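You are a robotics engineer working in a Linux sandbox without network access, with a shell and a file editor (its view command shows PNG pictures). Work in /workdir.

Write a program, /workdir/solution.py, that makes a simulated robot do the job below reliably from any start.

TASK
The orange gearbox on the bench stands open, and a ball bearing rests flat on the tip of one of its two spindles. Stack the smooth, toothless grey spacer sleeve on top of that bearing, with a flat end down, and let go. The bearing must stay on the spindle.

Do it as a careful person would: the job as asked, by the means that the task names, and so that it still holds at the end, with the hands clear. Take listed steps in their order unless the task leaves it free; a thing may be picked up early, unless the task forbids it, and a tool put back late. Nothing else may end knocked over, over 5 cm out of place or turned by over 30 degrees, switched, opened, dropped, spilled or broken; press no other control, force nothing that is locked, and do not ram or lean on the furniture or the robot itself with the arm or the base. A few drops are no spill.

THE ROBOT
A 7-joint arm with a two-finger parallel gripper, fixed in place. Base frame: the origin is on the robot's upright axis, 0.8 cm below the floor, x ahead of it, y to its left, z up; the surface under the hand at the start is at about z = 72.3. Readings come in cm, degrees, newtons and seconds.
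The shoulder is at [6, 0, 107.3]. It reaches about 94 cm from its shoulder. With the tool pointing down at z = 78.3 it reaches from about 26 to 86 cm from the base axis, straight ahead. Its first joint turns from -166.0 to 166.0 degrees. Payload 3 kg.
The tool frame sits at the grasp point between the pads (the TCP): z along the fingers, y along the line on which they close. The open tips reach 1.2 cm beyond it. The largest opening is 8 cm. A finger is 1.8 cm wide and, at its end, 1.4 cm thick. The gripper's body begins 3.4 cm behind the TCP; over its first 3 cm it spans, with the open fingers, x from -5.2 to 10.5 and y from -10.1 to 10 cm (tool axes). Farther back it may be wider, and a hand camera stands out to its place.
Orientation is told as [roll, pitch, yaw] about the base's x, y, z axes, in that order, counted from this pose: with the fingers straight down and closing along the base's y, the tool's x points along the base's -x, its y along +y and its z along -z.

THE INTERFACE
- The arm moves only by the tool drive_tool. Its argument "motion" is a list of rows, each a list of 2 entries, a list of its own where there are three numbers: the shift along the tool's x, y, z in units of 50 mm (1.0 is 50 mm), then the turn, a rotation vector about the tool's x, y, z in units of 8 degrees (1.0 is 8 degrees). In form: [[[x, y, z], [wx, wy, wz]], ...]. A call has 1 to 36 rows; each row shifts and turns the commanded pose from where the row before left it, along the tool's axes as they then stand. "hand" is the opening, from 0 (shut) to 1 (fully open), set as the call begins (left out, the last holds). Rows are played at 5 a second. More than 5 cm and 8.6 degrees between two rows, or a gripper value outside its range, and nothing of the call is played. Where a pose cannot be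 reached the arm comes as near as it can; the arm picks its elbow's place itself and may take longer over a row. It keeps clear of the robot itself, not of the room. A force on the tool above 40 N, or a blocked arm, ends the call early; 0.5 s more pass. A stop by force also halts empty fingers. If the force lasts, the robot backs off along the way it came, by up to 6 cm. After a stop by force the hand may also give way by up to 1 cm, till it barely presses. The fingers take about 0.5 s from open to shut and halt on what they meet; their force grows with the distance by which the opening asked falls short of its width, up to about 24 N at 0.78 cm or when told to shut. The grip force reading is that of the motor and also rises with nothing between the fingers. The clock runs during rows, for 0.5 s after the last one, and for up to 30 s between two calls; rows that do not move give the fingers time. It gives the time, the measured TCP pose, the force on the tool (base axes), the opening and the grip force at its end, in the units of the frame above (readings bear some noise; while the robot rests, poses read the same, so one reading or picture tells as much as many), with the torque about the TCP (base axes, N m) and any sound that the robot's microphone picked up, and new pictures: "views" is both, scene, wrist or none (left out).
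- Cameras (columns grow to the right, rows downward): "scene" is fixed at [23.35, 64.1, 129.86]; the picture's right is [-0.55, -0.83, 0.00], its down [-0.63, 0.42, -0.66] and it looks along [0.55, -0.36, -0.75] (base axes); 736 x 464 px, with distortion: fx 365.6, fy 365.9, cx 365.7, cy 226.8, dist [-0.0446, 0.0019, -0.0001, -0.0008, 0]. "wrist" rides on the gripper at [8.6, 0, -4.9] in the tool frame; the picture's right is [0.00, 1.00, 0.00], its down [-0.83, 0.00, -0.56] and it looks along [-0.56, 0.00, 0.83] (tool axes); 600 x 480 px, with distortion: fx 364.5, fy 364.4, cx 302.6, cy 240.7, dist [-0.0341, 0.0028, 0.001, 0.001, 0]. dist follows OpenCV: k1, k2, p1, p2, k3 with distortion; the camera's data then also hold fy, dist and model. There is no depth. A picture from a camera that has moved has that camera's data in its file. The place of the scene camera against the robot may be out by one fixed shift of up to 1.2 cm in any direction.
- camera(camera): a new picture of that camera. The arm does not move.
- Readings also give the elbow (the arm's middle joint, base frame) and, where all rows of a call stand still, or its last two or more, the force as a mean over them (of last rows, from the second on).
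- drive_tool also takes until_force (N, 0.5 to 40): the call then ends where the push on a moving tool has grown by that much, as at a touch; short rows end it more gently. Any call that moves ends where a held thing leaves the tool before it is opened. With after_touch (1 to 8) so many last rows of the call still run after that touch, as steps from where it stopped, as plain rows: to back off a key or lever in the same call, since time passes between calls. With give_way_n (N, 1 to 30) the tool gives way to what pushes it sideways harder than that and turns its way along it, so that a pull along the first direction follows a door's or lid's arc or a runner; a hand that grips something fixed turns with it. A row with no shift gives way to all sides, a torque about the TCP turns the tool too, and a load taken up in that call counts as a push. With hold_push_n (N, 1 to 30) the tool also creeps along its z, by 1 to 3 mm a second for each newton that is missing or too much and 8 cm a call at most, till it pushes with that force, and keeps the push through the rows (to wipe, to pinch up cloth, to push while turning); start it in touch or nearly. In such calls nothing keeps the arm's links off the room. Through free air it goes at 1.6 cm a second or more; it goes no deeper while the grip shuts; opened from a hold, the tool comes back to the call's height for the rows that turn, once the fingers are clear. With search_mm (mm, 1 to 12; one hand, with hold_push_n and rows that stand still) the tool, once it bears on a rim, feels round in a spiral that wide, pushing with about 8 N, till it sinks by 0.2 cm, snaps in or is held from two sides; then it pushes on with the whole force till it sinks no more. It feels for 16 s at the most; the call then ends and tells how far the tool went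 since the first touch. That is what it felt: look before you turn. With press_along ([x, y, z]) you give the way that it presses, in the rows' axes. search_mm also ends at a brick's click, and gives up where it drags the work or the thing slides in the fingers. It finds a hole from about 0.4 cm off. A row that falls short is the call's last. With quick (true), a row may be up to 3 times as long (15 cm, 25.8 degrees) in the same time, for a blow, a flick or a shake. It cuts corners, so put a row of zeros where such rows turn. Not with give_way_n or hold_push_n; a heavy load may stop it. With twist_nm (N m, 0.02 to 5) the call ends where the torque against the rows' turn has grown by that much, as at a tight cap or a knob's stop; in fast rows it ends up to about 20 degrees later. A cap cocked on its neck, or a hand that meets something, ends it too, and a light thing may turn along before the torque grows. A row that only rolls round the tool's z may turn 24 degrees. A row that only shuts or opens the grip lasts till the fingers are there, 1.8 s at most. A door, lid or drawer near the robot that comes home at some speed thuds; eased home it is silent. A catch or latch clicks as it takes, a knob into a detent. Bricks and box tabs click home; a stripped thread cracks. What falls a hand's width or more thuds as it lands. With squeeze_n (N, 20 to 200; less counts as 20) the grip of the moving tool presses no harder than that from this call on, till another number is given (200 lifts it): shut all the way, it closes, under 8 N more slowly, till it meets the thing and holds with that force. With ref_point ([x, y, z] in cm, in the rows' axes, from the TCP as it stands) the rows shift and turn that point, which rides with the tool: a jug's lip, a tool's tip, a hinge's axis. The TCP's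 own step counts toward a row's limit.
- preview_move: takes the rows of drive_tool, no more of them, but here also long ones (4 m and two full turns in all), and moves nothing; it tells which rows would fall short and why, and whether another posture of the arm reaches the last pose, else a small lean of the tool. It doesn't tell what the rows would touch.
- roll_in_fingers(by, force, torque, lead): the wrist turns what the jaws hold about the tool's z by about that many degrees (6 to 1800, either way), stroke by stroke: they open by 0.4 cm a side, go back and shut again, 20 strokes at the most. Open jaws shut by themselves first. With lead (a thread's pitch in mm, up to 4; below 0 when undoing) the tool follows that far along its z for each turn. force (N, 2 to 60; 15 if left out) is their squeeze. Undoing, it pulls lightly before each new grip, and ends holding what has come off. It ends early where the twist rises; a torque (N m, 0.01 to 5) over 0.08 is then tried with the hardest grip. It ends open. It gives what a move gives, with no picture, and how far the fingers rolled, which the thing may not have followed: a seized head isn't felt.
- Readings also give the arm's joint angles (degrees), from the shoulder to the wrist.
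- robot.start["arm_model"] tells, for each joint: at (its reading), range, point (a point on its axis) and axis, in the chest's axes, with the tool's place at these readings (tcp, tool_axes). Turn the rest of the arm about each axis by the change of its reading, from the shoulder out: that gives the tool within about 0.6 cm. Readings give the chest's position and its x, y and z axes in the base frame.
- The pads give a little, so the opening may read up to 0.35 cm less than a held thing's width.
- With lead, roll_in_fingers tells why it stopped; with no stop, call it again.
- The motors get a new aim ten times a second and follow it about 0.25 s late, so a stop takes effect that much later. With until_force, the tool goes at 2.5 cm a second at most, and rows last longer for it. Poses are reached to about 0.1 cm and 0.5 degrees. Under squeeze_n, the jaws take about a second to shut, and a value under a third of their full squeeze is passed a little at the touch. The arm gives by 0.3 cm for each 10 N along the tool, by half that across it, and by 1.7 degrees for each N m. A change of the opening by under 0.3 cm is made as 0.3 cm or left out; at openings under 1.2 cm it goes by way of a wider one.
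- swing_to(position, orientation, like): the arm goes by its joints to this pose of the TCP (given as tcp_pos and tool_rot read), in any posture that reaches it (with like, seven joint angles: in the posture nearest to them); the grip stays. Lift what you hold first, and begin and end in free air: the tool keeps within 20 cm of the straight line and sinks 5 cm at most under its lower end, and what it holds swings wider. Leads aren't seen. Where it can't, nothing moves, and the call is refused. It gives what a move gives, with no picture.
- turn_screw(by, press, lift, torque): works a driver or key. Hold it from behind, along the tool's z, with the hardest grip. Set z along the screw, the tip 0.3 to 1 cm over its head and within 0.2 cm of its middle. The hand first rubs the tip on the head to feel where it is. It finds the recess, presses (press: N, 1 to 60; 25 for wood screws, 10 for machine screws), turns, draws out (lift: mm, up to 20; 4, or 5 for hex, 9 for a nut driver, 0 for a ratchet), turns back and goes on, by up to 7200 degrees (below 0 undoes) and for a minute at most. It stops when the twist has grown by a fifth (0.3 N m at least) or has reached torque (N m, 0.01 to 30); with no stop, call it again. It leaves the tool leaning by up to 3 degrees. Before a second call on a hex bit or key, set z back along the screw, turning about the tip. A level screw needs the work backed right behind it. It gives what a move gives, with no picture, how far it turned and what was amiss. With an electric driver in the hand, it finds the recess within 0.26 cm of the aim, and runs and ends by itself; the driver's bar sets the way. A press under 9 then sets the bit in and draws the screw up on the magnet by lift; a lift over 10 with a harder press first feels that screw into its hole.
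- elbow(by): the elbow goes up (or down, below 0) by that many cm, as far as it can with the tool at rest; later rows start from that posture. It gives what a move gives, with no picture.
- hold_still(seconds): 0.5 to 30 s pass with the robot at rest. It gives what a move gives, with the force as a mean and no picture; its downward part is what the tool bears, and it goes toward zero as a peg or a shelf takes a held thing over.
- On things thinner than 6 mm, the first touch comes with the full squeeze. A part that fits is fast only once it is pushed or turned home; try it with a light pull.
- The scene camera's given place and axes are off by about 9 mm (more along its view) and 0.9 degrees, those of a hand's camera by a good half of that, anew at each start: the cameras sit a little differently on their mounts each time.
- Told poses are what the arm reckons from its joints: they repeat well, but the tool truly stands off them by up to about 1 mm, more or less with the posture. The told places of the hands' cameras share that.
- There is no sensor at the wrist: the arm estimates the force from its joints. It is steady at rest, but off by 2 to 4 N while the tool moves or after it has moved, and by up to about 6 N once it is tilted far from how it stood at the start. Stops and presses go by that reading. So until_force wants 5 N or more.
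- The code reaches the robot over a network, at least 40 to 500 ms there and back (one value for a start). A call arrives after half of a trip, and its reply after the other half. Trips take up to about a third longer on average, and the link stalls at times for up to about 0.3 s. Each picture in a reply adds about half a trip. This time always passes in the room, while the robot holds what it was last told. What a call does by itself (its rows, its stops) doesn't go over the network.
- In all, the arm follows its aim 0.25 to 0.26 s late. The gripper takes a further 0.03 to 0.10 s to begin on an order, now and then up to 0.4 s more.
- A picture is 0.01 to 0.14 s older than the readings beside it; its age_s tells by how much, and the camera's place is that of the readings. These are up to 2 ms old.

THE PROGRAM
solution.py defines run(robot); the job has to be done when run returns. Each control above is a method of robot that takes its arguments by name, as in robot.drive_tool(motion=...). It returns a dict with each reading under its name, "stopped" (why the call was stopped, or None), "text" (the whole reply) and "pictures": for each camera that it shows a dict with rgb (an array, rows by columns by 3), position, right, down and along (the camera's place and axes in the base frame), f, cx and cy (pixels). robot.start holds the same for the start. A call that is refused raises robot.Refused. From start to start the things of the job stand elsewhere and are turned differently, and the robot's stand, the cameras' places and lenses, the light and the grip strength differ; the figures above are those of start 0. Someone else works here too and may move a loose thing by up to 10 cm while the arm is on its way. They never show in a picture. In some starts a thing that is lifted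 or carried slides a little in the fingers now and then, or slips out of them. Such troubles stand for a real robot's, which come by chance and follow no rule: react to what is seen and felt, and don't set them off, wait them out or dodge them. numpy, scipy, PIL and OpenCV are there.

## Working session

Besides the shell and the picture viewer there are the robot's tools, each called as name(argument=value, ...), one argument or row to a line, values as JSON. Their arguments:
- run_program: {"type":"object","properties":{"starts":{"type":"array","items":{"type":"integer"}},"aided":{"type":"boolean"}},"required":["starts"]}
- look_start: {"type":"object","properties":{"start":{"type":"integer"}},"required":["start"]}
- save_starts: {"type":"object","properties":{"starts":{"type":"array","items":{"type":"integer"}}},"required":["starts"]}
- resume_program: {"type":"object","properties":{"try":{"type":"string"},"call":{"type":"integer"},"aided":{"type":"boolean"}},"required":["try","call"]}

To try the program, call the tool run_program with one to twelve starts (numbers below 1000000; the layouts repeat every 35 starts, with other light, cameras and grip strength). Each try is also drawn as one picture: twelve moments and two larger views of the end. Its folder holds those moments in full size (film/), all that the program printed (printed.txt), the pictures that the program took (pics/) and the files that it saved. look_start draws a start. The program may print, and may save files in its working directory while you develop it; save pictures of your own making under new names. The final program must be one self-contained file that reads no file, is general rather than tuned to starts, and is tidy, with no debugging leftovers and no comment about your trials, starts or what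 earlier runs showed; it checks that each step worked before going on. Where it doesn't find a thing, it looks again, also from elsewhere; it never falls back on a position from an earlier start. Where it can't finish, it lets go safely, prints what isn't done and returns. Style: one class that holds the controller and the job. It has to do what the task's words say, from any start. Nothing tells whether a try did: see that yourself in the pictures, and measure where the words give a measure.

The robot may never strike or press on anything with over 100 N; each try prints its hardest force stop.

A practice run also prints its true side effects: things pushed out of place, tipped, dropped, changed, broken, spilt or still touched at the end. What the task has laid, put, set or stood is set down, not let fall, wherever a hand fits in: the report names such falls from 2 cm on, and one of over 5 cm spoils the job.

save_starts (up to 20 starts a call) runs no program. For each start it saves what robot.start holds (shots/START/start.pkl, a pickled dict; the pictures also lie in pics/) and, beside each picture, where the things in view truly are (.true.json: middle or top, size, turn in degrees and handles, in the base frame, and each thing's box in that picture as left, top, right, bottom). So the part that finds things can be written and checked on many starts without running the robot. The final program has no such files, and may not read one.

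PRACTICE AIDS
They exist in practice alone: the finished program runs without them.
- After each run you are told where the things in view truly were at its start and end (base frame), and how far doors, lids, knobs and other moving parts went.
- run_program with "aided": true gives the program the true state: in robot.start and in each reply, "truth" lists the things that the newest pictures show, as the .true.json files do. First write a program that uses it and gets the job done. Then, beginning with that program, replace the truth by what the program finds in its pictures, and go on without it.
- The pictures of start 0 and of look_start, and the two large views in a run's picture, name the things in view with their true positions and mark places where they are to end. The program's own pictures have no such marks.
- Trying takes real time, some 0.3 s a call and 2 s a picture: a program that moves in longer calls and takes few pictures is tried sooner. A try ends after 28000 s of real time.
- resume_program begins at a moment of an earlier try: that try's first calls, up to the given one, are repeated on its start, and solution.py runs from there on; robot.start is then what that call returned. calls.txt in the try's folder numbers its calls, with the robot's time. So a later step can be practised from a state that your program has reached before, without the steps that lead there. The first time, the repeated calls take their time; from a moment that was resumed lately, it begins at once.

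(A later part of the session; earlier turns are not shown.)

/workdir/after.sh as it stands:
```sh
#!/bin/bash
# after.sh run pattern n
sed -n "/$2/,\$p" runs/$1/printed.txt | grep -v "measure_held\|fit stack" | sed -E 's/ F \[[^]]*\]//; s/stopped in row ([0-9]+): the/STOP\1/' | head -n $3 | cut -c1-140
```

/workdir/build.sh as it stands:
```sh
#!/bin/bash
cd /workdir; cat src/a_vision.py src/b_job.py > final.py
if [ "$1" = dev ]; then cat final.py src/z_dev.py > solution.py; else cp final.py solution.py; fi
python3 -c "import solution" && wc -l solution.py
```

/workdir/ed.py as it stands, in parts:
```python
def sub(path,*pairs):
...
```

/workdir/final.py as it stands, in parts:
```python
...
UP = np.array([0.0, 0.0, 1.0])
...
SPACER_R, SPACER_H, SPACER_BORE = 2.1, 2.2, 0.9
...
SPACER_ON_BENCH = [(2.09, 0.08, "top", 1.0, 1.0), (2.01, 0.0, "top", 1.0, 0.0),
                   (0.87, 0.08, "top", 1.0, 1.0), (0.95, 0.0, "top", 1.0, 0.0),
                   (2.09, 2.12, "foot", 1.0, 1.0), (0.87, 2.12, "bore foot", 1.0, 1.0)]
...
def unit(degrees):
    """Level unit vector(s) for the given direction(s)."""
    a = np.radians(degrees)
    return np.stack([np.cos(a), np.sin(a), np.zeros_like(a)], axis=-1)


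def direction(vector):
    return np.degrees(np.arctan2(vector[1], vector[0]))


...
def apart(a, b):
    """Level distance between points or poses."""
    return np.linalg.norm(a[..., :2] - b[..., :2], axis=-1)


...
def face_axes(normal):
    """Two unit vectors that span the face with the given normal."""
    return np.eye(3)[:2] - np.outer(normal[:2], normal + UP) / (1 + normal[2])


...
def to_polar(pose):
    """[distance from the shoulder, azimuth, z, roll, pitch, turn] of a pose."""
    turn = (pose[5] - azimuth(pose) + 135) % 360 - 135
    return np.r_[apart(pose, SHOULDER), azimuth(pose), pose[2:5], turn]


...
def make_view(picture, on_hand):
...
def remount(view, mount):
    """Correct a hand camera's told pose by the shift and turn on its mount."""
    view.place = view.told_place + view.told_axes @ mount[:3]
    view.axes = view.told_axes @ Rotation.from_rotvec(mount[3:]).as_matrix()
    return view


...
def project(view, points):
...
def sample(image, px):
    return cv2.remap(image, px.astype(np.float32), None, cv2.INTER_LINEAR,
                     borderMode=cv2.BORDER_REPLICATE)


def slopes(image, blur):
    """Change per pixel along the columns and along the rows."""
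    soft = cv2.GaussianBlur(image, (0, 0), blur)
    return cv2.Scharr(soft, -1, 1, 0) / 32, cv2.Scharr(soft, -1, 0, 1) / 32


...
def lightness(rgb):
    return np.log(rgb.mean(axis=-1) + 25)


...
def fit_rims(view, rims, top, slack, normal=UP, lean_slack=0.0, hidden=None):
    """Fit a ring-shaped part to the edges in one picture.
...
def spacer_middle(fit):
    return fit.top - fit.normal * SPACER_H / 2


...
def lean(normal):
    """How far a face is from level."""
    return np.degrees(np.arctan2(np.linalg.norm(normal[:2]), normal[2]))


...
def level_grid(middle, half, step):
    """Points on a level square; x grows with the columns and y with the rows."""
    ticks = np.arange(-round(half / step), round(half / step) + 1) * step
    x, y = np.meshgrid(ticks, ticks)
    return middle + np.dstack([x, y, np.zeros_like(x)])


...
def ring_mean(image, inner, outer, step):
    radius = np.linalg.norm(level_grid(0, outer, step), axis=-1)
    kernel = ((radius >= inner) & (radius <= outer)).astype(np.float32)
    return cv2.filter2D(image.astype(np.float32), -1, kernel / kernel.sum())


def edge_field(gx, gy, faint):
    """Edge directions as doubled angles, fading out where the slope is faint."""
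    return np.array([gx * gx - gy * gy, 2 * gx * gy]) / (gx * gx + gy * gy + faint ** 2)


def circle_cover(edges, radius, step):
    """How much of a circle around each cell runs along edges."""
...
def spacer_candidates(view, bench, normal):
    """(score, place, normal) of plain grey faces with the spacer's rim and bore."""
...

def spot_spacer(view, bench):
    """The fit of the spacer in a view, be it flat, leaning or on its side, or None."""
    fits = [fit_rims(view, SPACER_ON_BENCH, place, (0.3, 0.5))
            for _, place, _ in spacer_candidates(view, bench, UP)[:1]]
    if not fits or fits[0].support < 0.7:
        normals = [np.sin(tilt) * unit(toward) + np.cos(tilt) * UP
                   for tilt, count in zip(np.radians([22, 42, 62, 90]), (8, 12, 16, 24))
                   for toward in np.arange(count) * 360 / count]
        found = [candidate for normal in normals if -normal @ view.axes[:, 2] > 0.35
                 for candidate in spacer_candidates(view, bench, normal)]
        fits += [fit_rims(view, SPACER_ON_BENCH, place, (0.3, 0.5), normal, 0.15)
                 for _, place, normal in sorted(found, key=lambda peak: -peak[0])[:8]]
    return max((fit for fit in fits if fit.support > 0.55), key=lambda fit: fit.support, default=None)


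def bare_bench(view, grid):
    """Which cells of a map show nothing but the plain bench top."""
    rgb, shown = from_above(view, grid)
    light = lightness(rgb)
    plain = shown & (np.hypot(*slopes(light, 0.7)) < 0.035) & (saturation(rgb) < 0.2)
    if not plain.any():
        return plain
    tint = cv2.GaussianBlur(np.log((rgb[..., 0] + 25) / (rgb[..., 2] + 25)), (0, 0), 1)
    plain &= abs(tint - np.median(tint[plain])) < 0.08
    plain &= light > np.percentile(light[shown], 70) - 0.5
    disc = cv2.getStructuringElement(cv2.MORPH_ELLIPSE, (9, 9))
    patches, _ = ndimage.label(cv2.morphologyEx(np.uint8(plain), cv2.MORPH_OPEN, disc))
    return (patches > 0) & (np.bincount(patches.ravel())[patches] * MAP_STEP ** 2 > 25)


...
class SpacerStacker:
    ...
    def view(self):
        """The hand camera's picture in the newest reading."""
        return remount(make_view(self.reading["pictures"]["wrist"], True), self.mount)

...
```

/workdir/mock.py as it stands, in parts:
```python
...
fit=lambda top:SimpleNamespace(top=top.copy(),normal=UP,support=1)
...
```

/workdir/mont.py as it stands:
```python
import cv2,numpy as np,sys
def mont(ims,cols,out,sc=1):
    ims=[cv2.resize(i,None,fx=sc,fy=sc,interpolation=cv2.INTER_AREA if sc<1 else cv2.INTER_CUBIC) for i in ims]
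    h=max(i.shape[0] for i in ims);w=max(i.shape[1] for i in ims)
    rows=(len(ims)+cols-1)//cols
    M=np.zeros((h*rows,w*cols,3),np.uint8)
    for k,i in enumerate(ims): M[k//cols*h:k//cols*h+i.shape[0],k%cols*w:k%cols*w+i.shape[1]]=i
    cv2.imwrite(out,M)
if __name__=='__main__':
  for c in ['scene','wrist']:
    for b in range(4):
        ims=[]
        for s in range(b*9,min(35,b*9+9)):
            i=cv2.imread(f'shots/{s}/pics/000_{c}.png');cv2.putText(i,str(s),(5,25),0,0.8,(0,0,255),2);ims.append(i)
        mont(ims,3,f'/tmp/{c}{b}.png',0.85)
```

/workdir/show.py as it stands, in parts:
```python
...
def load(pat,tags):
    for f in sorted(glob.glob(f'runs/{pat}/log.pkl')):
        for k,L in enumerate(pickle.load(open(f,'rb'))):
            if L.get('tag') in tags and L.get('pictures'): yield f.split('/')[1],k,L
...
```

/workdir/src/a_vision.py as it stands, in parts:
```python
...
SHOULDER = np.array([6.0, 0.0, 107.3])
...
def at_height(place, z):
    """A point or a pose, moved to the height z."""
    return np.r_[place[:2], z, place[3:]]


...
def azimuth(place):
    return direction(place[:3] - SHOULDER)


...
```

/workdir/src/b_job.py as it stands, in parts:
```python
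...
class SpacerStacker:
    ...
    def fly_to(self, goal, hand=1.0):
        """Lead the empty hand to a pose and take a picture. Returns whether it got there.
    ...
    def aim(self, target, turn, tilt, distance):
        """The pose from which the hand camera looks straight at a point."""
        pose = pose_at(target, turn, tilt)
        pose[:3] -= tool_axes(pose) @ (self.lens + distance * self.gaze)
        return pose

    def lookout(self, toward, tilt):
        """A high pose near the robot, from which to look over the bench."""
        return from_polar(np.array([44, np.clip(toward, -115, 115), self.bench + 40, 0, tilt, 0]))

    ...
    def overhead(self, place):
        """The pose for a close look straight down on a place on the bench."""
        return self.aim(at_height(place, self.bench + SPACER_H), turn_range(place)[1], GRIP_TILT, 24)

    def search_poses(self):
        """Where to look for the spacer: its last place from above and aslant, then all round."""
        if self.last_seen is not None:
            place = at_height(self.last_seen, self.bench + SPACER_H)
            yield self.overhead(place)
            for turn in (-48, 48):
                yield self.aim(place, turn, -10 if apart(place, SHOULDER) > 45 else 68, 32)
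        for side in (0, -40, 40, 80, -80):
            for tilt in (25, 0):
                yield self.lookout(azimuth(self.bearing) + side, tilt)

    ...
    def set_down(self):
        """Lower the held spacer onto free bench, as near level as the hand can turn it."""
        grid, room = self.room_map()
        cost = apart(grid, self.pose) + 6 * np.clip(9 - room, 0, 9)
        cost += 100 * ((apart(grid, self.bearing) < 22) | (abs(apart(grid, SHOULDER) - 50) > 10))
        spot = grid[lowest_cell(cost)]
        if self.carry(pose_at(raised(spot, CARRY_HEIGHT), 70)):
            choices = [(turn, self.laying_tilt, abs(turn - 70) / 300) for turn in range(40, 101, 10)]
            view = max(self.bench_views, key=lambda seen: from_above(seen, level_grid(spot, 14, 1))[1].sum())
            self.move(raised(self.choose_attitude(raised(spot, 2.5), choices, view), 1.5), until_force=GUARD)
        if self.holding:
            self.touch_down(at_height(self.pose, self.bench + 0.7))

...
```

```bash
cd /workdir; cat t12.py; cat mock.py; ./after.sh 019_start22 "set upright" 60
```

```text
from t10 import *
exec(open('t11.py').read().split('R=coll')[0])
I=[i for i in items('0[01][0-9]*') if i[1]=='grip']
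I.sort(key=lambda i:glint(i[3],i[4]['top'])); ims=[]
for n,kind,fl,v,f,l in I[:30]:
    c=project(v,f['top']).astype(int); im=cv2.getRectSubPix(v.rgb,(120,120),(float(c[0]),float(c[1])))[...,::-1]
    im=cv2.resize(np.clip(im*110/im.mean(),0,255).astype(np.uint8),None,fx=2,fy=2,interpolation=cv2.INTER_CUBIC)
    cv2.putText(im,f'{n} {int(fl)} {glint(v,f["top"]):.2f} y{c[1]}',(3,15),0,.5,(0,0,255),1); ims.append(im)
mont(ims,6,'/tmp/a.png')
import os; os.environ['OMP_NUM_THREADS']='1'; os.environ['OPENBLAS_NUM_THREADS']='1'
import sys,pickle,glob,json,io,contextlib,traceback,collections,importlib
import numpy as np
from ik import Arm
S=importlib.import_module('final')
from final import *
cv2.setNumThreads(1)
STARTS=[]
for d in sorted(glob.glob('shots/*')):
    s=pickle.load(open(d+'/start.pkl','rb')); STARTS.append(s)
W=SimpleNamespace(wild='WILD' in os.environ)
class Mock:
    class Refused(Exception): pass
    def __init__(s,start):
        s.start=start; s.a=Arm(start); s.q=np.radians(start['joint angles']); s.gap=8; s.ev=[]; s.log=[]; s.rows=0; s.held=False; s.carry=[]
        p,R,_=s.a.fk(s.q); v=make_view(start['pictures']['wrist'],True); s.cp=(v.place-p)@R; s.cR=R.T@v.axes
    def swing_to(s,position,orientation,like):
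        s.ev.append('swing:untangle'); s.q,e=s.a.solve(np.radians(like),np.array(position),tool_axes(np.r_[position,orientation]),n=20); return s.drive_tool([])
    def drive_tool(s,motion,hand=None,**k):
        names=[f.name for f in traceback.extract_stack() if f.name in SpacerStacker.__dict__ and f.name not in ('run','play','move','look')]
        text='';stopped=None; p,R,_=s.a.fk(s.q); p0=p
        if hand is not None:
            if s.held and hand>0: W.spacer=at_height(p,W.bench+2.2) if apart(p,W.B)>2 else raised(W.B,2.2)
            s.held=hand==0; s.gap=4.15 if s.held else 8*hand
        j5=0
        for d,w in motion:
            if not np.any(d) and not np.any(w): continue
            s.rows+=1
            if 'carry' in names: s.carry.append(1)
            p=p+R@np.array(d)*5; R=R@Rotation.from_rotvec(np.array(w)*8,degrees=True).as_matrix()
            s.q,e=s.a.solve(s.q,p,R,n=4)
            if e>.3: s.q,e=s.a.solve(s.q,p,R,n=12)
            j5=max(j5,abs(s.q[4]))
            if e>.5: text='out of reach'; s.ev.append('short:'+names[-1]); break
            if s.held and 'carry' in names and W.drops and 8<apart(p,W.B)-6 and W.rng.random()<.08:
                W.drops-=1; s.held=False; s.gap=0; stopped='the held thing left the tool'; W.spacer=at_height(p,W.bench+2.2)+np.r_[W.rng.normal(0,1,2),0]; break
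            if s.held and 'lower_onto_bearing' in names and k.get('until_force') and p[2]<W.B[2]+2: stopped='force'; break
        p,R,_=s.a.fk(s.q); c=R@s.cR; e=Rotation.from_matrix(R*[-1,1,-1]).as_euler('xyz',degrees=True)
        q=np.degrees(s.q); s.log.append((names[-1] if names else '',to_polar(np.r_[p,e]).round().astype(int).tolist(),q.round().astype(int).tolist(),text))
        if names and names[-1]=='lower_onto_bearing': s.final=q
        pic=dict(s.start['pictures']['wrist'],rgb=np.zeros((2,2,3)),position=p+R@s.cp,right=c[:,0],down=c[:,1],along=c[:,2])
        return dict(tcp_pos=p,tool_rot=e,finger_gap=s.gap,stopped=stopped,text=text,pictures={'wrist':pic},**{'joint angles':q})
fit=lambda top:SimpleNamespace(top=top.copy(),normal=UP,support=1)
S.bearing_candidates=lambda *a:[W.B]
S.spacer_candidates=lambda *a:[(1,W.spacer,UP)]
def _spot(*a):
    if W.blind>0: W.blind-=1; return None
    return fit(W.spacer)
S.spot_spacer=_spot
S.fit_rims=lambda v,rims,top,*a,**k:fit(W.B if rims is BEARING else W.spacer if rims is SPACER_ON_BENCH else top)
S.solve_mount=lambda s:(np.zeros(6),W.B)
S.chamfer_glint=lambda *a:not(W.wild and W.rng.random()<.4)
S.spacer_is_at=lambda *a,**k:True
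class Job(SpacerStacker):
    def pick_spacer(s):
        W.blind=W.rng.choice([0,1,2,3,6]) if W.wild and W.rng.random()<.4 else 0
        W.tilt=W.rng.choice([-60,0,15,45]) if W.wild and W.rng.random()<.3 else None
        return super().pick_spacer()
    def close_on(s,*a):
        ok=super().close_on(*a)
        if W.tilt is not None: s.laying_tilt=np.clip(W.tilt,-15,40)
        return ok
    def measure_held(s):
        h=super().measure_held()
        if W.wild and W.rng.random()<.25: return None
        if W.wild: h.normal=normed(np.r_[W.rng.uniform(-.07,.07,2),1])
        return h
    def room_map(s):
        g=level_grid(at_height((s.pose[:3]+s.bearing)/2,s.bench),50,1)
        return g,np.clip(np.min([apart(g,o)-r for o,r in W.obs],axis=0),0,20)
    def choose_attitude(s,point,choices,view):
        c=min(choices,key=lambda c:c[2])
        if W.rng.random()<W.anyturn:
            ok=[c for c in choices if c[2]<W.maxdraw] or [c]; c=ok[W.rng.integers(len(ok))]
        return pose_at(point,*c[:2])
def one(a):
    seed,anyturn,maxdraw=a
    r=W.rng=np.random.default_rng(seed); W.anyturn=anyturn; W.maxdraw=maxdraw; W.bench=r.uniform(70.4,72.6); az=r.uniform(15,80)
    W.B=at_height(SHOULDER+r.uniform(70,88.7)*unit(az),W.bench+7.5)
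    while True:
        W.spacer=at_height(SHOULDER+r.uniform(26,76)*unit(az+r.uniform(-35,40)),W.bench+2.2)
        if apart(W.spacer,W.B)>16: break
    W.obs=[(W.B,9)]+[(SHOULDER+r.uniform(40,70)*unit(az+r.uniform(-35,40)),r.uniform(2,7)) for _ in range(3)]
    W.drops=r.integers(4); m=Mock(STARTS[seed%len(STARTS)]); o=io.StringIO(); m.final=np.zeros(7)
    with contextlib.redirect_stdout(o): Job(m).run()
    return dict(seed=seed,done='Done' in o.getvalue(),ev=m.ev,log=m.log,final=m.final,rows=m.rows,out=o.getvalue(),carry=len(m.carry))
if __name__=='__main__':
    from multiprocessing import Pool
    n=int(sys.argv[1]); anyturn=float(sys.argv[2]); maxdraw=float(sys.argv[3])
    if len(sys.argv)>4:
        x=one((n,anyturn,maxdraw)); i=[k for k,l in enumerate(x['log']) if l[3]]; i=i[0] if i else len(x['log'])-4
        for l in x['log'][max(0,i-int(sys.argv[4])):i+2]: print(*l)
        sys.exit()
    R=Pool().map(one,[(i,anyturn,maxdraw) for i in range(n)])
    print('done',sum(x['done'] for x in R),'of',n,'first short',collections.Counter(x['ev'][0] for x in R if x['ev']),'rows',np.median([x['rows'] for x in R]),'carry',np.median([x['carry'] for x in R]))
    F=abs(np.array([x['final'] for x in R])); print('j3',np.percentile(F[:,2],[50,90,97,100]).round(),'j5',np.percentile(F[:,4],[50,90,97,100]).round())
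    print('failed',[x['seed'] for x in R if not x['done']][:15],'short',[(x['seed'],x['ev'][0][6:]) for x in R if x['ev']][:15])
The spacer has to be set upright first; trying again.
60.1 look/move 13 [34.9, 34.07, 77.96] [-0.2, 30.0, 119.6] gap 4.11  
61.9 set_down/move 3 [34.9, 34.06, 75.89] [-0.2, 30.0, 119.6] gap 4.11  
66.5 set_down/touch_down 30 [34.89, 34.18, 73.94] [-0.1, 30.0, 119.6] gap 4.11 STOP20 force on the tool changed by as much as was ask 
67.9 set_down/touch_down 14 [34.9, 34.18, 73.94] [-0.1, 30.0, 119.6] gap 4.11 STOP4 force on the tool changed by as much as was aske 
69.4 empty_hand 4 [34.9, 34.18, 73.94] [-0.1, 30.0, 119.6] gap 5.61  
72.2 empty_hand/move 11 [34.85, 34.16, 86.95] [-0.1, 30.0, 119.6] gap 5.61  
74.0 fly_to/move 5 [33.64, 37.14, 89.5] [0.4, 30.2, 113.8] gap 8.0  
75.4 fly_to/move 4 [33.58, 37.17, 89.49] [-0.1, 29.9, 113.6] gap 8.0  
    fit pick_spacer/find_spacer spacer sup 0.84 moved [0.02 0.1  0.21] lean [0. 0.] ERR [-0.07, 0.02, 0.13, 0]
77.5 fly_to/move 6 [34.83, 34.23, 87.0] [-0.2, 30.0, 95.9] gap 5.6  
82.5 fly_to/move 10 [34.84, 34.23, 77.25] [-0.2, 30.0, 95.9] gap 5.6  
    fit pick_spacer/refit spacer sup 0.85 moved [ 0.02  0.01 -0.08] lean [0. 0.] ERR [-0.06, 0.03, 0.05, 0]
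    GLINT 1.02 [-0.06, 0.03, 0.05, 0]
85.0 fly_to/move 9 [34.89, 34.23, 86.89] [0.0, 47.9, 101.7] gap 5.6  
90.1 fly_to/move 10 [34.79, 34.18, 77.19] [0.1, 48.0, 102.2] gap 5.6  
    fit pick_spacer/refit spacer sup 0.73 moved [0.01 0.02 0.02] lean [0. 0.] ERR [-0.05, 0.06, 0.07, 0]
91.7 close_on/move 4 [34.85, 34.24, 76.04] [0.1, 48.0, 101.7] gap 5.6  
96.1 close_on/touch_down 19 [34.81, 34.29, 73.93] [0.1, 48.0, 102.2] gap 5.6  
97.5 look/move 4 [34.9, 34.25, 74.04] [0.1, 48.0, 101.7] gap 5.6  
    fit close_on/refit spacer sup 0.88 moved [-0.01  0.01  0.01] lean [0. 0.] ERR [-0.06, 0.06, 0.08, 0]
99.1 pick_spacer/close_on 4 [34.9, 34.24, 74.04] [0.2, 48.0, 101.8] gap 4.15  
The spacer has to be set upright first; trying again.
102.3 look/move 10 [34.82, 34.27, 77.92] [0.2, 29.9, 119.9] gap 4.15  
105.1 set_down/move 11 [34.84, 34.18, 75.94] [-0.2, -23.9, 90.0] gap 4.15  
108.7 set_down/touch_down 30 [34.81, 34.22, 74.55] [-0.1, -23.9, 90.0] gap 4.15 STOP15 force on the tool changed by as much as was ask 
110.1 set_down/touch_down 19 [34.8, 34.18, 74.54] [-0.1, -23.9, 90.0] gap 4.15 STOP4 force on the tool changed by as much as was aske 
111.5 empty_hand 4 [34.81, 34.19, 74.55] [-0.1, -23.9, 90.0] gap 5.65  
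114.3 empty_hand/move 11 [34.75, 34.17, 86.98] [-0.1, -23.9, 90.0] gap 5.65  
117.8 untangle/move 13 [34.26, 33.65, 111.9] [-0.1, 21.7, 49.8] gap 5.65  
122.5 fly_to/untangle 0 [34.31, 33.67, 111.94] [0.2, 22.1, 49.8] gap 5.65  
126.3 fly_to/move 15 [33.56, 37.18, 89.49] [-0.4, 30.3, 113.3] gap 8.0  
127.7 fly_to/move 4 [33.51, 37.11, 89.51] [-0.2, 29.8, 113.4] gap 8.0  
135.9 fly_to/move 26 [51.28, 34.73, 90.9] [-0.7, 68.3, 1.2] gap 8.0  
137.3 fly_to/move 4 [51.27, 34.72, 90.89] [0.3, 68.0, 2.2] gap 8.0  
148.1 fly_to/move 29 [32.57, 50.55, 90.88] [-0.3, 68.0, 97.7] gap 8.0  
149.6 fly_to/move 4 [32.59, 50.55, 90.88] [-0.3, 67.9, 97.7] gap 8.0  
    fit pick_spacer/find_spacer spacer sup 0.94 moved [0.03 0.19 0.15] lean [ 1.2 57.3] ERR [-0.08, 0.15, 0.1, 88]
157.2 fly_to/move 15 [33.0, 38.4, 89.58] [0.1, 29.9, 119.5] gap 8.0  
158.6 fly_to/move 4 [33.19, 38.41, 89.58] [0.1, 29.9, 119.4] gap 8.0  
161.0 fly_to/move 8 [34.7, 34.34, 86.86] [0.0, 30.1, 87.2] gap 5.6  
166.0 fly_to/move 10 [34.76, 34.45, 77.55] [0.0, 30.1, 87.3] gap 5.6  
    fit pick_spacer/refit spacer sup 0.91 moved [ 0.06 -0.15 -0.06] lean [  0.1 -57.3] ERR [-0.04, -0.01, 0.02, 88]
167.8 close_on/move 4 [34.75, 34.26, 75.91] [0.0, 30.1, 87.3] gap 5.6  
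172.1 close_on/touch_down 19 [34.71, 34.29, 73.92] [0.0, 30.1, 87.3] gap 5.6  
173.5 look/move 4 [34.75, 34.34, 73.92] [-0.2, 29.8, 86.8] gap 5.6  
175.1 pick_spacer/close_on 4 [34.74, 34.34, 73.92] [-0.2, 29.9, 86.8] gap 4.14  
The spacer has to be set upright first; trying again.
178.6 look/move 11 [34.8, 34.24, 77.96] [0.2, 29.8, 119.9] gap 4.14  
181.0 set_down/move 9 [34.76, 34.3, 75.92] [-0.2, -15.2, 130.5] gap 4.14  
185.2 set_down/touch_down 30 [34.76, 34.29, 74.23] [-0.2, -15.1, 130.5] gap 4.14 STOP17 force on the tool changed by as much as was ask 
186.5 set_down/touch_down 16 [34.77, 34.29, 74.19] [-0.2, -15.1, 130.5] gap 4.14 STOP4 force on the tool changed by as much as was aske 
188.1 empty_hand 4 [34.77, 34.29, 74.19] [-0.2, -15.1, 130.5] gap 5.64  
190.9 empty_hand/move 11 [34.74, 34.3, 86.89] [-0.3, -15.1, 130.6] gap 5.64  
193.7 fly_to/move 10 [33.49, 37.25, 89.64] [0.0, 30.4, 113.6] gap 8.0  
195.0 fly_to/move 4 [33.4, 37.31, 89.54] [0.3, 29.9, 113.7] gap 8.0  
    fit pick_spacer/find_spacer spacer sup 0.82 moved [ 0.07 -0.05 -0.05] lean [0. 0.] ERR [-0.1, 0.04, -0.13, 180]
197.1 fly_to/move 5 [36.02, 32.89, 86.82] [-0.2, 29.8, 106.0] gap 5.6  
202.2 fly_to/move 10 [36.02, 32.97, 77.3] [-0.2, 29.8, 105.5] gap 5.6  
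    fit pick_spacer/refit spacer sup 0.77 moved [-0.01  0.01  0.14] lean [0. 0.] ERR [-0.11, 0.05, 0.01, 180]
```

```bash
cd /workdir && cat > t13.py <<'E'
import pickle,sys,time,glob
from final import *
import final
for run in sys.argv[1:]:
  for d in glob.glob('runs/'+run):
    L=pickle.load(open(d+'/log.pkl','rb'))
    for k,l in enumerate(L):
        if 'wrist' not in (l.get('pictures') or {}) or l['tag']!='fly_to/move': continue
        t=[t for t in l.get('truth',[]) if 'spacer' in t['name']]
        if not t or not 60<t[0]['tilt']<120: continue
        v=remount(make_view(l['pictures']['wrist'],True),l['mount']); bench=l['B'][2]-7.5
        if l['tcp_pos'][2]<bench+10: continue
        c=np.array(t[0]['centre'])
        normals=[np.sin(tilt)*unit(toward)+np.cos(tilt)*UP for tilt,count in zip(np.radians([0,22,42,62,90]),(1,8,12,16,24)) for toward in np.arange(count)*360/count]
        found=[cand for n in normals if -n@v.axes[:,2]>0.35 for cand in spacer_candidates(v,bench,n)]
        print(d,k,to_polar(np.r_[l['tcp_pos'],l['tool_rot']]).round(),len(found))
        for s,p,n in sorted(found,key=lambda x:-x[0])[:8]:
            f=fit_rims(v,SPACER_ON_BENCH,p,(.3,.5),n,.15*(lean(n)>0))
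            print('   %.2f lean0 %.0f sup %.2f lean %.0f dir %.0f'%(s,lean(n),f.support,lean(f.normal),direction(f.normal)),(spacer_middle(f)-c).round(1))
E
python3 t13.py '019*' '018*' | cut -c1-100
```

```text
runs/019_start21 26 [50. 55. 90.  0. 30. 66.] 0
runs/019_start21 28 [ 41.  65.  94.  -0. -10. -61.] 0
runs/019_start21 30 [ 41.  38.  94.   0. -10.  61.] 5
   0.49 lean0 90 sup 0.83 lean 85 dir -90 [ 0.2 -0.4  0.3]
   0.44 lean0 0 sup 0.72 lean 0 dir 0 [ 0.  -0.6 -1.4]
   0.44 lean0 22 sup 0.70 lean 12 dir -6 [-0.  -1.3 -0.5]
   0.37 lean0 90 sup 0.82 lean 85 dir -90 [ 0.1 -0.4  0.3]
   0.37 lean0 90 sup 0.82 lean 85 dir -89 [ 0.1 -0.3  0.2]
runs/019_start21 32 [50. 56. 90.  0. 30. 67.] 0
runs/019_start21 34 [ 44.  30. 112.   0.  25.  -0.] 1
   0.42 lean0 62 sup 0.86 lean 67 dir 87 [ 0.1 -2.4  1.3]
runs/019_start21 36 [49. 55. 90.  0. 30. 66.] 0
runs/019_start21 82 [51. 57. 90.  0. 30. 67.] 0
runs/019_start21 84 [ 43.  67.  94.  -0. -10. -61.] 0
runs/019_start21 88 [ 43.  41.  94.   0. -10.  61.] 6
   0.62 lean0 90 sup 0.91 lean 89 dir -86 [ 0.  -0.1  0.1]
   0.56 lean0 0 sup 0.69 lean 0 dir 0 [-0.  -0.7 -1.3]
   0.51 lean0 22 sup 0.78 lean 10 dir 22 [-0.2 -0.9 -1.2]
   0.49 lean0 90 sup 0.91 lean 89 dir -86 [-0.  -0.1  0.1]
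   0.46 lean0 90 sup 0.91 lean 89 dir -86 [ 0.  -0.1  0.1]
   0.35 lean0 22 sup 0.78 lean 10 dir 22 [-0.2 -0.9 -1.2]
runs/019_start21 90 [50. 57. 90.  0. 30. 66.] 0
runs/019_start22 43 [46. 53. 90. -0. 30. 60.] 0
runs/019_start22 45 [ 57.  37.  91.   0.  68. -35.] 0
runs/019_start22 47 [57. 62. 91. -0. 68. 35.] 1
   0.38 lean0 90 sup 0.94 lean 91 dir 89 [-0.1  0.1  0.1]
runs/019_start22 49 [47. 55. 90.  0. 30. 65.] 0
runs/019_start22 81 [46. 51. 89.  0. 30. 59.] 0
runs/019_start22 83 [ 57.  35.  91.  -0.  68. -36.] 0
runs/019_start22 85 [57. 59. 91. -0. 68. 35.] 1
   0.54 lean0 42 sup 0.85 lean 40 dir -30 [-1.2  1.4 -0.5]
runs/019_start22 87 [46. 52. 89.  1. 30. 61.] 0
runs/019_start22 89 [ 44.  28. 112.  -0.  25.  -0.] 0
runs/019_start22 91 [ 44.  28. 112.   0.   0.   0.] 0
runs/019_start22 93 [ 44. -12. 112.  -0.  25.  -0.] 0
runs/019_start22 95 [ 44. -12. 112.   0.  -0.   0.] 0
runs/019_start22 97 [ 44.  68. 112.  -0.  25.  -0.] 0
runs/019_start22 99 [ 44.  68. 112.  -0.  -0.  -0.] 0
runs/019_start22 101 [ 44. 108. 112.   0.  25.   0.] 0
runs/019_start22 103 [ 44. 108. 112.   0.  -0.   0.] 0
runs/019_start22 106 [ 44. -52. 112.  -0.  25.  -0.] 0
runs/019_start22 108 [ 44. -52. 112.   0.   0.  -0.] 0
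runs/018_start32 25 [49. 61. 88. -0. 30. 66.] 0
runs/018_start32 27 [ 40.  44.  93.   0. -10.  59.] 2
   0.46 lean0 90 sup 0.88 lean 90 dir -54 [ 0.   0.2 -0.1]
   0.40 lean0 22 sup 0.82 lean 27 dir -175 [ 1.2 -1.1 -0.5]
runs/018_start32 29 [49. 60. 89.  0. 30. 66.] 0
runs/018_start24 25 [59. 48. 88.  0. 30. 67.] 0
runs/018_start24 27 [ 49.  34.  92.  -0. -10.  56.] 1
   0.39 lean0 90 sup 0.86 lean 91 dir -63 [ 0.1  0.  -0. ]
runs/018_start24 29 [58. 47. 88. -0. 30. 67.] 0
```

```bash
cd /workdir && cat > t14.py <<'E'
import pickle,sys,time,glob
from final import *
from mont import mont
ims=[]
def comps(view,bench,normal,c):
    step, along = 0.125, view.axes[:, 2]
    height = bench + SPACER_H * normal[2] + SPACER_R * np.linalg.norm(normal[:2])
    distance = (height - view.place[2]) / along[2]
    face = face_axes(normal)
    slanted = face - np.outer(face[:, 2] / along[2], along)
    grid = view.place + distance * along + level_grid(0, min(distance, 45), step)[..., :2] @ slanted
    px = project(view, grid); rgb = sample(view.rgb, px); light = lightness(rgb)
    gx, gy = slopes(light, 0.8)
    slope, edges = np.hypot(gx, gy), edge_field(gx, gy, 0.012)
    hollow = ring_mean(light, 1.15, 1.85, step) - ring_mean(light, 0.5, 0.8, step)
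    rough = ring_mean(slope, 1.35, 1.65, step) / (ring_mean(slope, 0.75, 1.05, step) + 1e-3)
    a,b=circle_cover(edges, SPACER_R, step),circle_cover(edges, SPACER_BORE, step)
    i=np.unravel_index(np.argmax(a*b*(apart(grid,c+1.1*normal)<1)),a.shape)
    return a[i]*b[i],a[i],b[i],hollow[i],rough[i],rgb[max(0,i[0]-30):i[0]+30,max(0,i[1]-30):i[1]+30]
for run in sys.argv[1:]:
  for d in glob.glob('runs/'+run):
    L=pickle.load(open(d+'/log.pkl','rb'))
    for k,l in enumerate(L):
        if 'wrist' not in (l.get('pictures') or {}) or l['tag']!='fly_to/move': continue
        t=[t for t in l.get('truth',[]) if 'spacer' in t['name']]
        if not t or not 60<t[0]['tilt']<120: continue
        v=remount(make_view(l['pictures']['wrist'],True),l['mount']); bench=l['B'][2]-7.5
        if not bench+10<l['tcp_pos'][2]<bench+30 or abs(l['tool_rot'][1]-30)<3: continue
        c=np.array(t[0]['centre'])
        r=max((comps(v,bench,unit(a),c)+(a,) for a in np.arange(0,360,15.) if -unit(a)@v.axes[:,2]>.2),key=lambda r:r[0])
        print(d,k,np.round(r[:5],2),r[6],'cos %.2f'%(-unit(r[6])@v.axes[:,2]))
        p=project(v,c); im=cv2.resize(cv2.getRectSubPix(v.rgb,(90,90),(float(p[0]),float(p[1])))[...,::-1],None,fx=3,fy=3,interpolation=cv2.INTER_CUBIC); im=np.clip(im,0,255).astype(np.uint8)
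        cv2.putText(im,f'{d[5:]} {k}',(3,15),0,.5,(0,0,255),1); ims.append(im)
mont(ims,5,'/tmp/a.png')
E
python3 t14.py '019*' '018*' | cut -c1-100
```

```text
runs/019_start21 28 [0.17 0.61 0.28 0.1  1.31] 165.0 cos 0.66
runs/019_start21 30 [0.49 0.59 0.83 0.42 0.1 ] 270.0 cos 0.70
runs/019_start21 84 [0.17 0.68 0.25 0.1  1.75] 180.0 cos 0.70
runs/019_start21 88 [0.62 0.71 0.87 0.43 0.09] 270.0 cos 0.69
runs/019_start22 45 [0.22 0.58 0.39 0.14 1.21] 0.0 cos 0.56
runs/019_start22 47 [0.39 0.66 0.59 0.34 0.1 ] 90.0 cos 0.55
runs/019_start22 83 [0.49 0.58 0.84 0.97 0.05] 300.0 cos 0.28
runs/019_start22 85 [0.31 0.53 0.59 0.38 0.14] 120.0 cos 0.50
runs/018_start32 27 [0.46 0.53 0.87 0.54 0.08] 315.0 cos 0.59
runs/018_start24 27 [0.42 0.56 0.75 0.38 0.18] 300.0 cos 0.61
```

View /tmp/a.png

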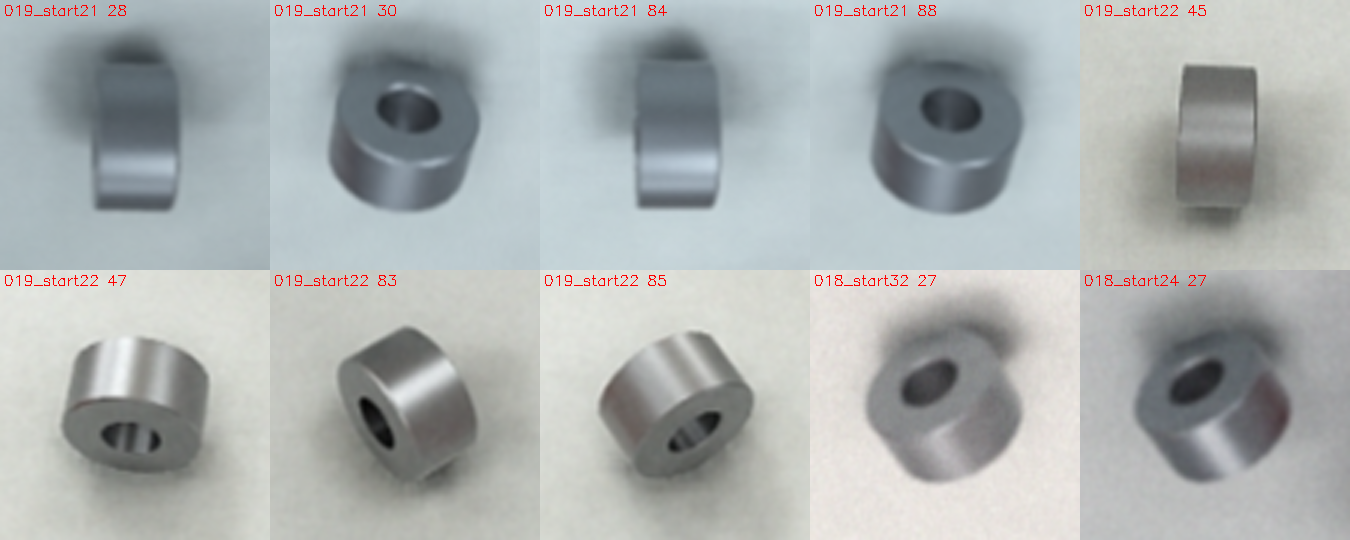

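```bash
cd /workdir && cat ed.py; cat t6.py; nproc; ls runs | cut -c1-3 | uniq -c | tr '\n' ' '
```

```text
def sub(path,*pairs):
    p='/workdir/src/'+path; s=open(p).read()
    for a,b in zip(pairs[::2],pairs[1::2]):
        if isinstance(a,tuple):
            i=s.index(a[0]); j=s.index(a[1],i); s=s[:i]+b+s[j:]
        else:
            assert s.count(a)==1,(s.count(a),a); s=s.replace(a,b)
    open(p,'w').write(s)
import sys,pickle,time,glob; sys.path.insert(0,'src')
from a_vision import *
from ov import *
ims=[]
def test(l,bench,name):
    l.setdefault('mount',np.zeros(6))
    v=remount(make_view(l['pictures']['wrist'],True),l['mount']); t0=time.time(); f=spot_spacer(v,bench)
    t=[t for t in l['truth'] if 'spacer' in t['name']]
    if f is None: print(name,l['tag'],None,t and t[0]['tilt'],'%.1fs'%(time.time()-t0)); return
    print(name,l['tag'],'sup %.2f lean %.0f'%(f.support,lean(f.normal)),t and (t[0]['tilt'],(spacer_middle(f)-t[0]['centre']).round(1)),'%.1fs'%(time.time()-t0))
    ims.append(overlay(l,dict(key='s',top=f.top,normal=f.normal),300))
if __name__=='__main__':
  for l in pickle.load(open('runs/010_start1/log.pkl','rb')):
    if l.get('pictures') and 225<l['clock']<250: test(l,72.5,'1')
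  for l in pickle.load(open('runs/007_start8/log.pkl','rb'))[-16:]:
    if 'wrist' in (l.get('pictures') or {}): test(l,72.0,'8')
  mont(ims,6,'/tmp/a.png')
2
      1 003       1 004       1 005       1 006       4 007      12 008       3 009       6 010       5 011       6 012       3 013       1 014       1 015       3 016       1 017       2 018       3 019       6 020 
```

```bash
cd /workdir && sed -i "s#sorted(glob.glob('runs/01\[2-9\]\*'))#[d[:-8] for d in sorted(glob.glob('runs/01[23689]*/log.pkl'))]#" t15.py && time timeout 570 python3 t15.py; cat > t16.py <<'E'
import pickle,collections
from final import *
from mont import mont
R=pickle.load(open('/tmp/t15.pkl','rb'))
B={}
for r in R:
    key=(r['d'],r['k'],r['near'])
    if key not in B or r['sup']>B[key]['sup']: B[key]=r
F=sorted([r for r in B.values() if not r['near'] or 'spacer' not in r['near'] or r['dist']>5],key=lambda r:-r['sup'])
print(len(R),len(B),len(F)); ims=[]
for r in F[:18]:
    print(r['d'][5:],r['k'],'%.2f sup %.2f lean %.0f'%(r['s'],r['sup'],r['lean']),r['near'],r['dist'] and round(r['dist'],1))
    im=np.clip(cv2.resize(r['im'][...,::-1],None,fx=1.6,fy=1.6),0,255).astype(np.uint8); cv2.putText(im,'%.2f %.2f'%(r['s'],r['sup']),(3,15),0,.5,(0,0,255),1); ims.append(im)
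if ims: mont(ims,6,'/tmp/a.png')
E
python3 t16.py
```

```text
365 53 11
016_start12 2 0.23 sup 0.93 lean 15 twenty-four-tooth timing pulley 8.4
013_start12 2 0.22 sup 0.91 lean 14 twenty-four-tooth timing pulley 8.4
012_start30 3 0.20 sup 0.87 lean 28 twenty-four-tooth timing pulley 9.2
016_start12 5 0.20 sup 0.76 lean 105 new spur gear 1.6
019_start22 95 0.22 sup 0.72 lean 58 shaft coupling 1.3
012_start10 2 0.26 sup 0.70 lean 39 shaft coupling 1.1
012_start30 3 0.23 sup 0.70 lean 28 shaft coupling 0.9
013_start12 2 0.23 sup 0.69 lean 30 shaft coupling 0.3
019_start21 34 0.31 sup 0.69 lean 40 shaft coupling 2.2
016_start12 2 0.30 sup 0.67 lean 28 shaft coupling 0.2
012_start10 5 0.20 sup 0.67 lean 18 shaft coupling 1.2
real	4m2.806s
user	7m36.792s
sys	0m11.850s
```

View /tmp/a.png

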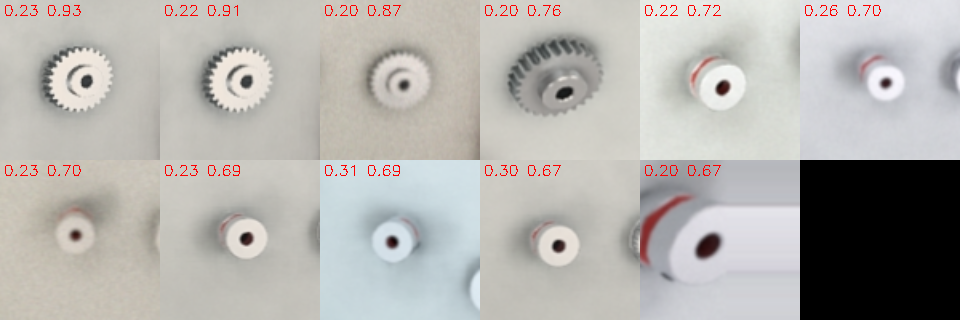

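```bash
cd /workdir && python3 - <<'E'
from ed import sub
sub('a_vision.py',
'least = 0.2 if lean(normal)','least = 0.27 if lean(normal)',
('def spot_spacer(','def bare_bench'),
'''def spot_spacer(view, bench, leans=(0, 22, 42, 62, 90)):
    """The best fit of the spacer in a view, or None. It may lean by about any of those angles."""
    counts = [max(1, round(24 * np.sin(np.radians(angle)) ** 1.2)) for angle in leans]
    normals = [np.sin(angle) * unit(toward) + np.cos(angle) * UP
               for angle, count in zip(np.radians(leans), counts)
               for toward in np.arange(count) * 360 / count]
    found = [candidate for normal in normals if -normal @ view.axes[:, 2] > 0.25
             for candidate in spacer_candidates(view, bench, normal)]
    fits = [fit_rims(view, SPACER_ON_BENCH, place, (0.3, 0.5), normal, 0.15 * (lean(normal) > 0))
            for _, place, normal in sorted(found, key=lambda peak: -peak[0])[:min(len(normals), 8)]]
    return max((fit for fit in fits if fit.support > (0.75 if lean(fit.normal) else 0.55)),
               key=lambda fit: fit.support, default=None)


''')
E
sed -n '/^def spot_spacer/,/^def bare/p' final.py
```

```text
def spot_spacer(view, bench):
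    """The fit of the spacer in a view, be it flat, leaning or on its side, or None."""
    fits = [fit_rims(view, SPACER_ON_BENCH, place, (0.3, 0.5))
            for _, place, _ in spacer_candidates(view, bench, UP)[:1]]
    if not fits or fits[0].support < 0.7:
        normals = [np.sin(tilt) * unit(toward) + np.cos(tilt) * UP
                   for tilt, count in zip(np.radians([22, 42, 62, 90]), (8, 12, 16, 24))
                   for toward in np.arange(count) * 360 / count]
        found = [candidate for normal in normals if -normal @ view.axes[:, 2] > 0.35
                 for candidate in spacer_candidates(view, bench, normal)]
        fits += [fit_rims(view, SPACER_ON_BENCH, place, (0.3, 0.5), normal, 0.15)
                 for _, place, normal in sorted(found, key=lambda peak: -peak[0])[:8]]
    return max((fit for fit in fits if fit.support > 0.55), key=lambda fit: fit.support, default=None)


def bare_bench(view, grid):
```

```bash
cd /workdir && python3 - <<'E'
from ed import sub
sub('a_vision.py',
('def spot_spacer(','def bare_bench'),
'''def spot_spacer(view, bench):
    """The fit of the spacer in a view, be it flat, leaning or on its side, or None."""
    fits = [fit_rims(view, SPACER_ON_BENCH, place, (0.3, 0.5))
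            for _, place, _ in spacer_candidates(view, bench, UP)[:1]]
    aslant = lean(-view.axes[:, 2]) > 30    # then it looks much alike flat and on its side
    if aslant or not fits or fits[0].support < 0.7:
        normals = [np.sin(tilt) * unit(toward) + np.cos(tilt) * UP
                   for tilt, count in zip(np.radians([22, 42, 62, 90]), (8, 12, 16, 24))
                   for toward in np.arange(count) * 360 / count]
        found = [candidate for normal in normals if -normal @ view.axes[:, 2] > 0.25
                 for candidate in spacer_candidates(view, bench, normal)]
        fits += [fit_rims(view, SPACER_ON_BENCH, place, (0.3, 0.5), normal, 0.15)
                 for _, place, normal in sorted(found, key=lambda peak: -peak[0])[:8]]
    sure = [fit for fit in fits if fit.support > (0.75 if lean(fit.normal) else 0.55)]
    return max(sure, key=lambda fit: fit.support, default=None)


''')
sub('b_job.py',
('    def search_poses(self):','    def choose_attitude'),
'''    def search_poses(self, place):
        """Poses that look on a place from above, then aslant for a spacer on its side."""
        place = at_height(place, self.bench + SPACER_H)
        yield self.overhead(place)
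        for turn, nearest in ((65, 34), (-55, 45), (5, 52)):
            yield self.aim(place, turn, -10 if apart(place, SHOULDER) > nearest else 68, 32)

    def likely_places(self):
        """The spacer's last place, then those that a look round the bench suggests."""
        if self.last_seen is not None:
            yield self.last_seen
        for side in (0, -40, 40, 80, -80):
            for tilt in (25, 0):
                self.fly_to(self.lookout(azimuth(self.bearing) + side, tilt))
                spacer = spot_spacer(self.view(), self.bench)
                if spacer:
                    yield spacer.top

    def find_spacer(self):
        """The spacer's fit, and a view of its surroundings from straight above."""
        for pose in (pose for place in self.likely_places() for pose in self.search_poses(place)):
            self.fly_to(pose)
            spacer = spot_spacer(self.view(), self.bench)
            if spacer and apart(self.view().place, spacer.top) > 4:
                self.fly_to(self.overhead(spacer.top))
                if lean(spacer.normal) < 45:
                    spacer = spot_spacer(self.view(), self.bench)
            if spacer:
                self.bench_views.append(self.view())
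                return spacer, self.view()
        raise RuntimeError("it was not found within reach")

''')
E
./build.sh; python3 t6.py 2>&1 | tail -20; time WILD=1 python3 mock.py 240 0.5 1.99
```

```text
984 solution.py
1 find_spacer/look sup 0.98 lean 27 (153, array([-0. ,  0. ,  0.1])) 3.5s
1 pick_spacer/look None 153 1.5s
1 find_spacer/look sup 0.96 lean 27 (153, array([-0.1,  0. ,  0.1])) 3.4s
1 pick_spacer/look None 153 1.5s
8 b2 None 0 3.9s
8 b3 None 0 2.0s
8 b4 None 0 1.9s
8 s1 sup 0.65 lean 0 (0, array([-0.3, -0.1,  1.6])) 3.3s
8 s2 sup 0.84 lean 0 (0, array([-0.2,  0.1,  1.5])) 0.1s
8 s3 None 0 0.4s
8 grip None 0 0.4s
8 lift None 0 2.0s
8 c1 None 90 2.1s
8 survey None 92 10.2s
8 s1 None 92 2.6s
done 229 of 240 first short Counter({'swing:untangle': 48, 'short:fly_to': 27, 'short:stack_stands': 1}) rows 614.0 carry 65.0
j3 [29. 47. 52. 57.] j5 [59. 79. 88. 95.]
failed [0, 15, 18, 58, 90, 93, 102, 146, 195, 214, 233] short [(0, 'untangle'), (1, 'fly_to'), (3, 'untangle'), (5, 'untangle'), (6, 'untangle'), (10, 'untangle'), (15, 'fly_to'), (17, 'fly_to'), (18, 'fly_to'), (19, 'untangle'), (20, 'untangle'), (21, 'untangle'), (29, 'fly_to'), (36, 'untangle'), (40, 'untangle')]
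real	1m19.009s
user	2m31.751s
sys	0m0.372s
```

```bash
cd /workdir && for s in 0 15 18 58 90 93; do echo seed $s; WILD=1 python3 mock.py $s 0.5 1.99 5; done
```

```text
seed 0
fly_to [46, 11, 94, 0, -10, 80] [-4, -3, 13, 145, 17, 38, -96] 
fly_to [46, 11, 94, 0, -10, 80] [-4, -3, 13, 145, 17, 38, -96] 
fly_to [44, 40, 94, 0, -10, -69] [-11, -12, 54, 151, 0, 33, 72] 
fly_to [44, 40, 94, 0, -10, -69] [-11, -12, 54, 151, 0, 33, 72] 
fly_to [62, 27, 91, 0, 30, 4] [1, 50, 39, 77, -26, 94, 11] 
fly_to [63, 27, 91, 0, 47, 4] [32, 73, -14, 26, 8, 130, -7] out of reach
fly_to [64, 27, 92, 0, 42, 4] [34, 73, -25, 26, 18, 125, -8] out of reach
seed 15
fly_to [46, 49, 94, 0, -10, 80] [29, -3, 18, 144, 18, 38, -96] 
fly_to [46, 49, 94, 0, -10, 80] [29, -3, 18, 144, 18, 38, -96] 
fly_to [44, 77, 94, 0, -10, -69] [21, -13, 60, 150, 4, 34, 69] 
fly_to [44, 77, 94, 0, -10, -69] [21, -13, 60, 150, 4, 34, 69] 
fly_to [62, 65, 91, 0, 30, 4] [36, 51, 44, 76, -29, 95, 13] 
fly_to [62, 65, 91, 0, 49, 3] [64, 74, 5, 25, -6, 131, -2] out of reach
fly_to [64, 65, 94, 0, 43, 3] [56, 74, 41, 25, -36, 131, 5] out of reach
seed 18
carry [40, 93, 77, 0, 30, 70] [72, 25, 26, 140, -55, 48, -17] 
set_down [40, 93, 75, 0, -24, 40] [75, 32, -1, 153, -51, -27, -9] 
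touch_down [40, 93, 72, 0, -24, 40] [78, 39, -3, 150, -46, -32, -13] 
empty_hand [40, 93, 72, 0, -24, 40] [78, 39, -3, 150, -46, -32, -13] 
empty_hand [40, 93, 86, 0, -24, 40] [67, 15, 5, 143, -117, -22, 59] 
fly_to [39, 94, 84, -1, -5, 40] [115, 24, -29, 129, -151, -30, 109] out of reach
fly_to [37, 93, 82, -1, 1, 41] [123, 29, -37, 130, -149, -30, 109] out of reach
seed 58
fly_to [41, 104, 93, 0, -10, -70] [33, -43, 81, 152, 49, 46, 39] 
fly_to [41, 104, 93, 0, -10, -70] [33, -43, 81, 152, 49, 46, 39] 
untangle [44, 104, 111, 0, 22, 0] [34, -16, 65, 117, 11, 92, -11] 
untangle [44, 104, 111, 0, 22, 0] [104, -6, 0, 117, 0, 91, 0] 
fly_to [62, 90, 90, 0, 30, 4] [95, 43, -6, 78, 2, 89, -5] 
fly_to [62, 90, 90, 0, 49, 4] [92, 78, -5, 18, 1, 133, -4] out of reach
fly_to [64, 90, 90, 0, 43, 4] [96, 78, -24, 18, 19, 128, -7] out of reach
seed 90
fly_to [41, 92, 93, 0, -10, -70] [28, -28, 72, 154, 29, 36, 53] 
fly_to [41, 92, 93, 0, -10, -70] [28, -28, 72, 154, 29, 36, 53] 
untangle [44, 92, 111, 0, 22, 0] [40, -10, 49, 117, 6, 92, -6] 
untangle [44, 92, 111, 0, 22, 0] [92, -6, 0, 117, 0, 91, 0] 
fly_to [62, 78, 90, 0, 30, 4] [83, 43, -6, 78, 2, 89, -5] 
fly_to [62, 78, 90, 0, 49, 4] [80, 78, -4, 18, 1, 133, -4] out of reach
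fly_to [64, 78, 90, 0, 43, 4] [83, 78, -24, 18, 19, 128, -7] out of reach
seed 93
fly_to [43, 49, 94, 0, -10, 81] [36, -8, 11, 149, 18, 39, -97] 
fly_to [43, 49, 94, 0, -10, 81] [36, -8, 11, 149, 18, 39, -97] 
fly_to [41, 80, 94, 0, -10, -70] [25, -23, 61, 154, 17, 36, 61] 
fly_to [41, 80, 94, 0, -10, -70] [25, -23, 61, 154, 17, 36, 61] 
fly_to [62, 66, 92, 0, 30, 4] [36, 51, 45, 76, -30, 96, 14] 
fly_to [62, 66, 92, 0, 47, 4] [71, 68, -11, 32, 6, 127, -6] out of reach
fly_to [44, 50, 113, 0, 25, 0] [73, -5, -22, 113, -1, 96, 1] 
```

```bash
cd /workdir && python3 - <<'E'
from ed import sub
sub('b_job.py','(5, 52))','(5, 45))','for turn in range(40, 101, 10)]','for turn in range(60, 101, 10)]')
E
./build.sh; WILD=1 python3 mock.py 480 0.5 1.99
```

```text
984 solution.py
done 477 of 480 first short Counter({'swing:untangle': 99, 'short:fly_to': 22, 'short:lower_onto_bearing': 6, 'short:stack_stands': 2, 'short:close_on': 1}) rows 577.5 carry 65.0
j3 [29. 47. 52. 59.] j5 [ 59.  80.  88. 113.]
failed [102, 335, 373] short [(0, 'untangle'), (1, 'untangle'), (3, 'untangle'), (6, 'untangle'), (10, 'untangle'), (17, 'fly_to'), (18, 'untangle'), (19, 'untangle'), (20, 'untangle'), (21, 'untangle'), (36, 'untangle'), (40, 'untangle'), (41, 'untangle'), (43, 'untangle'), (49, 'untangle')]
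```

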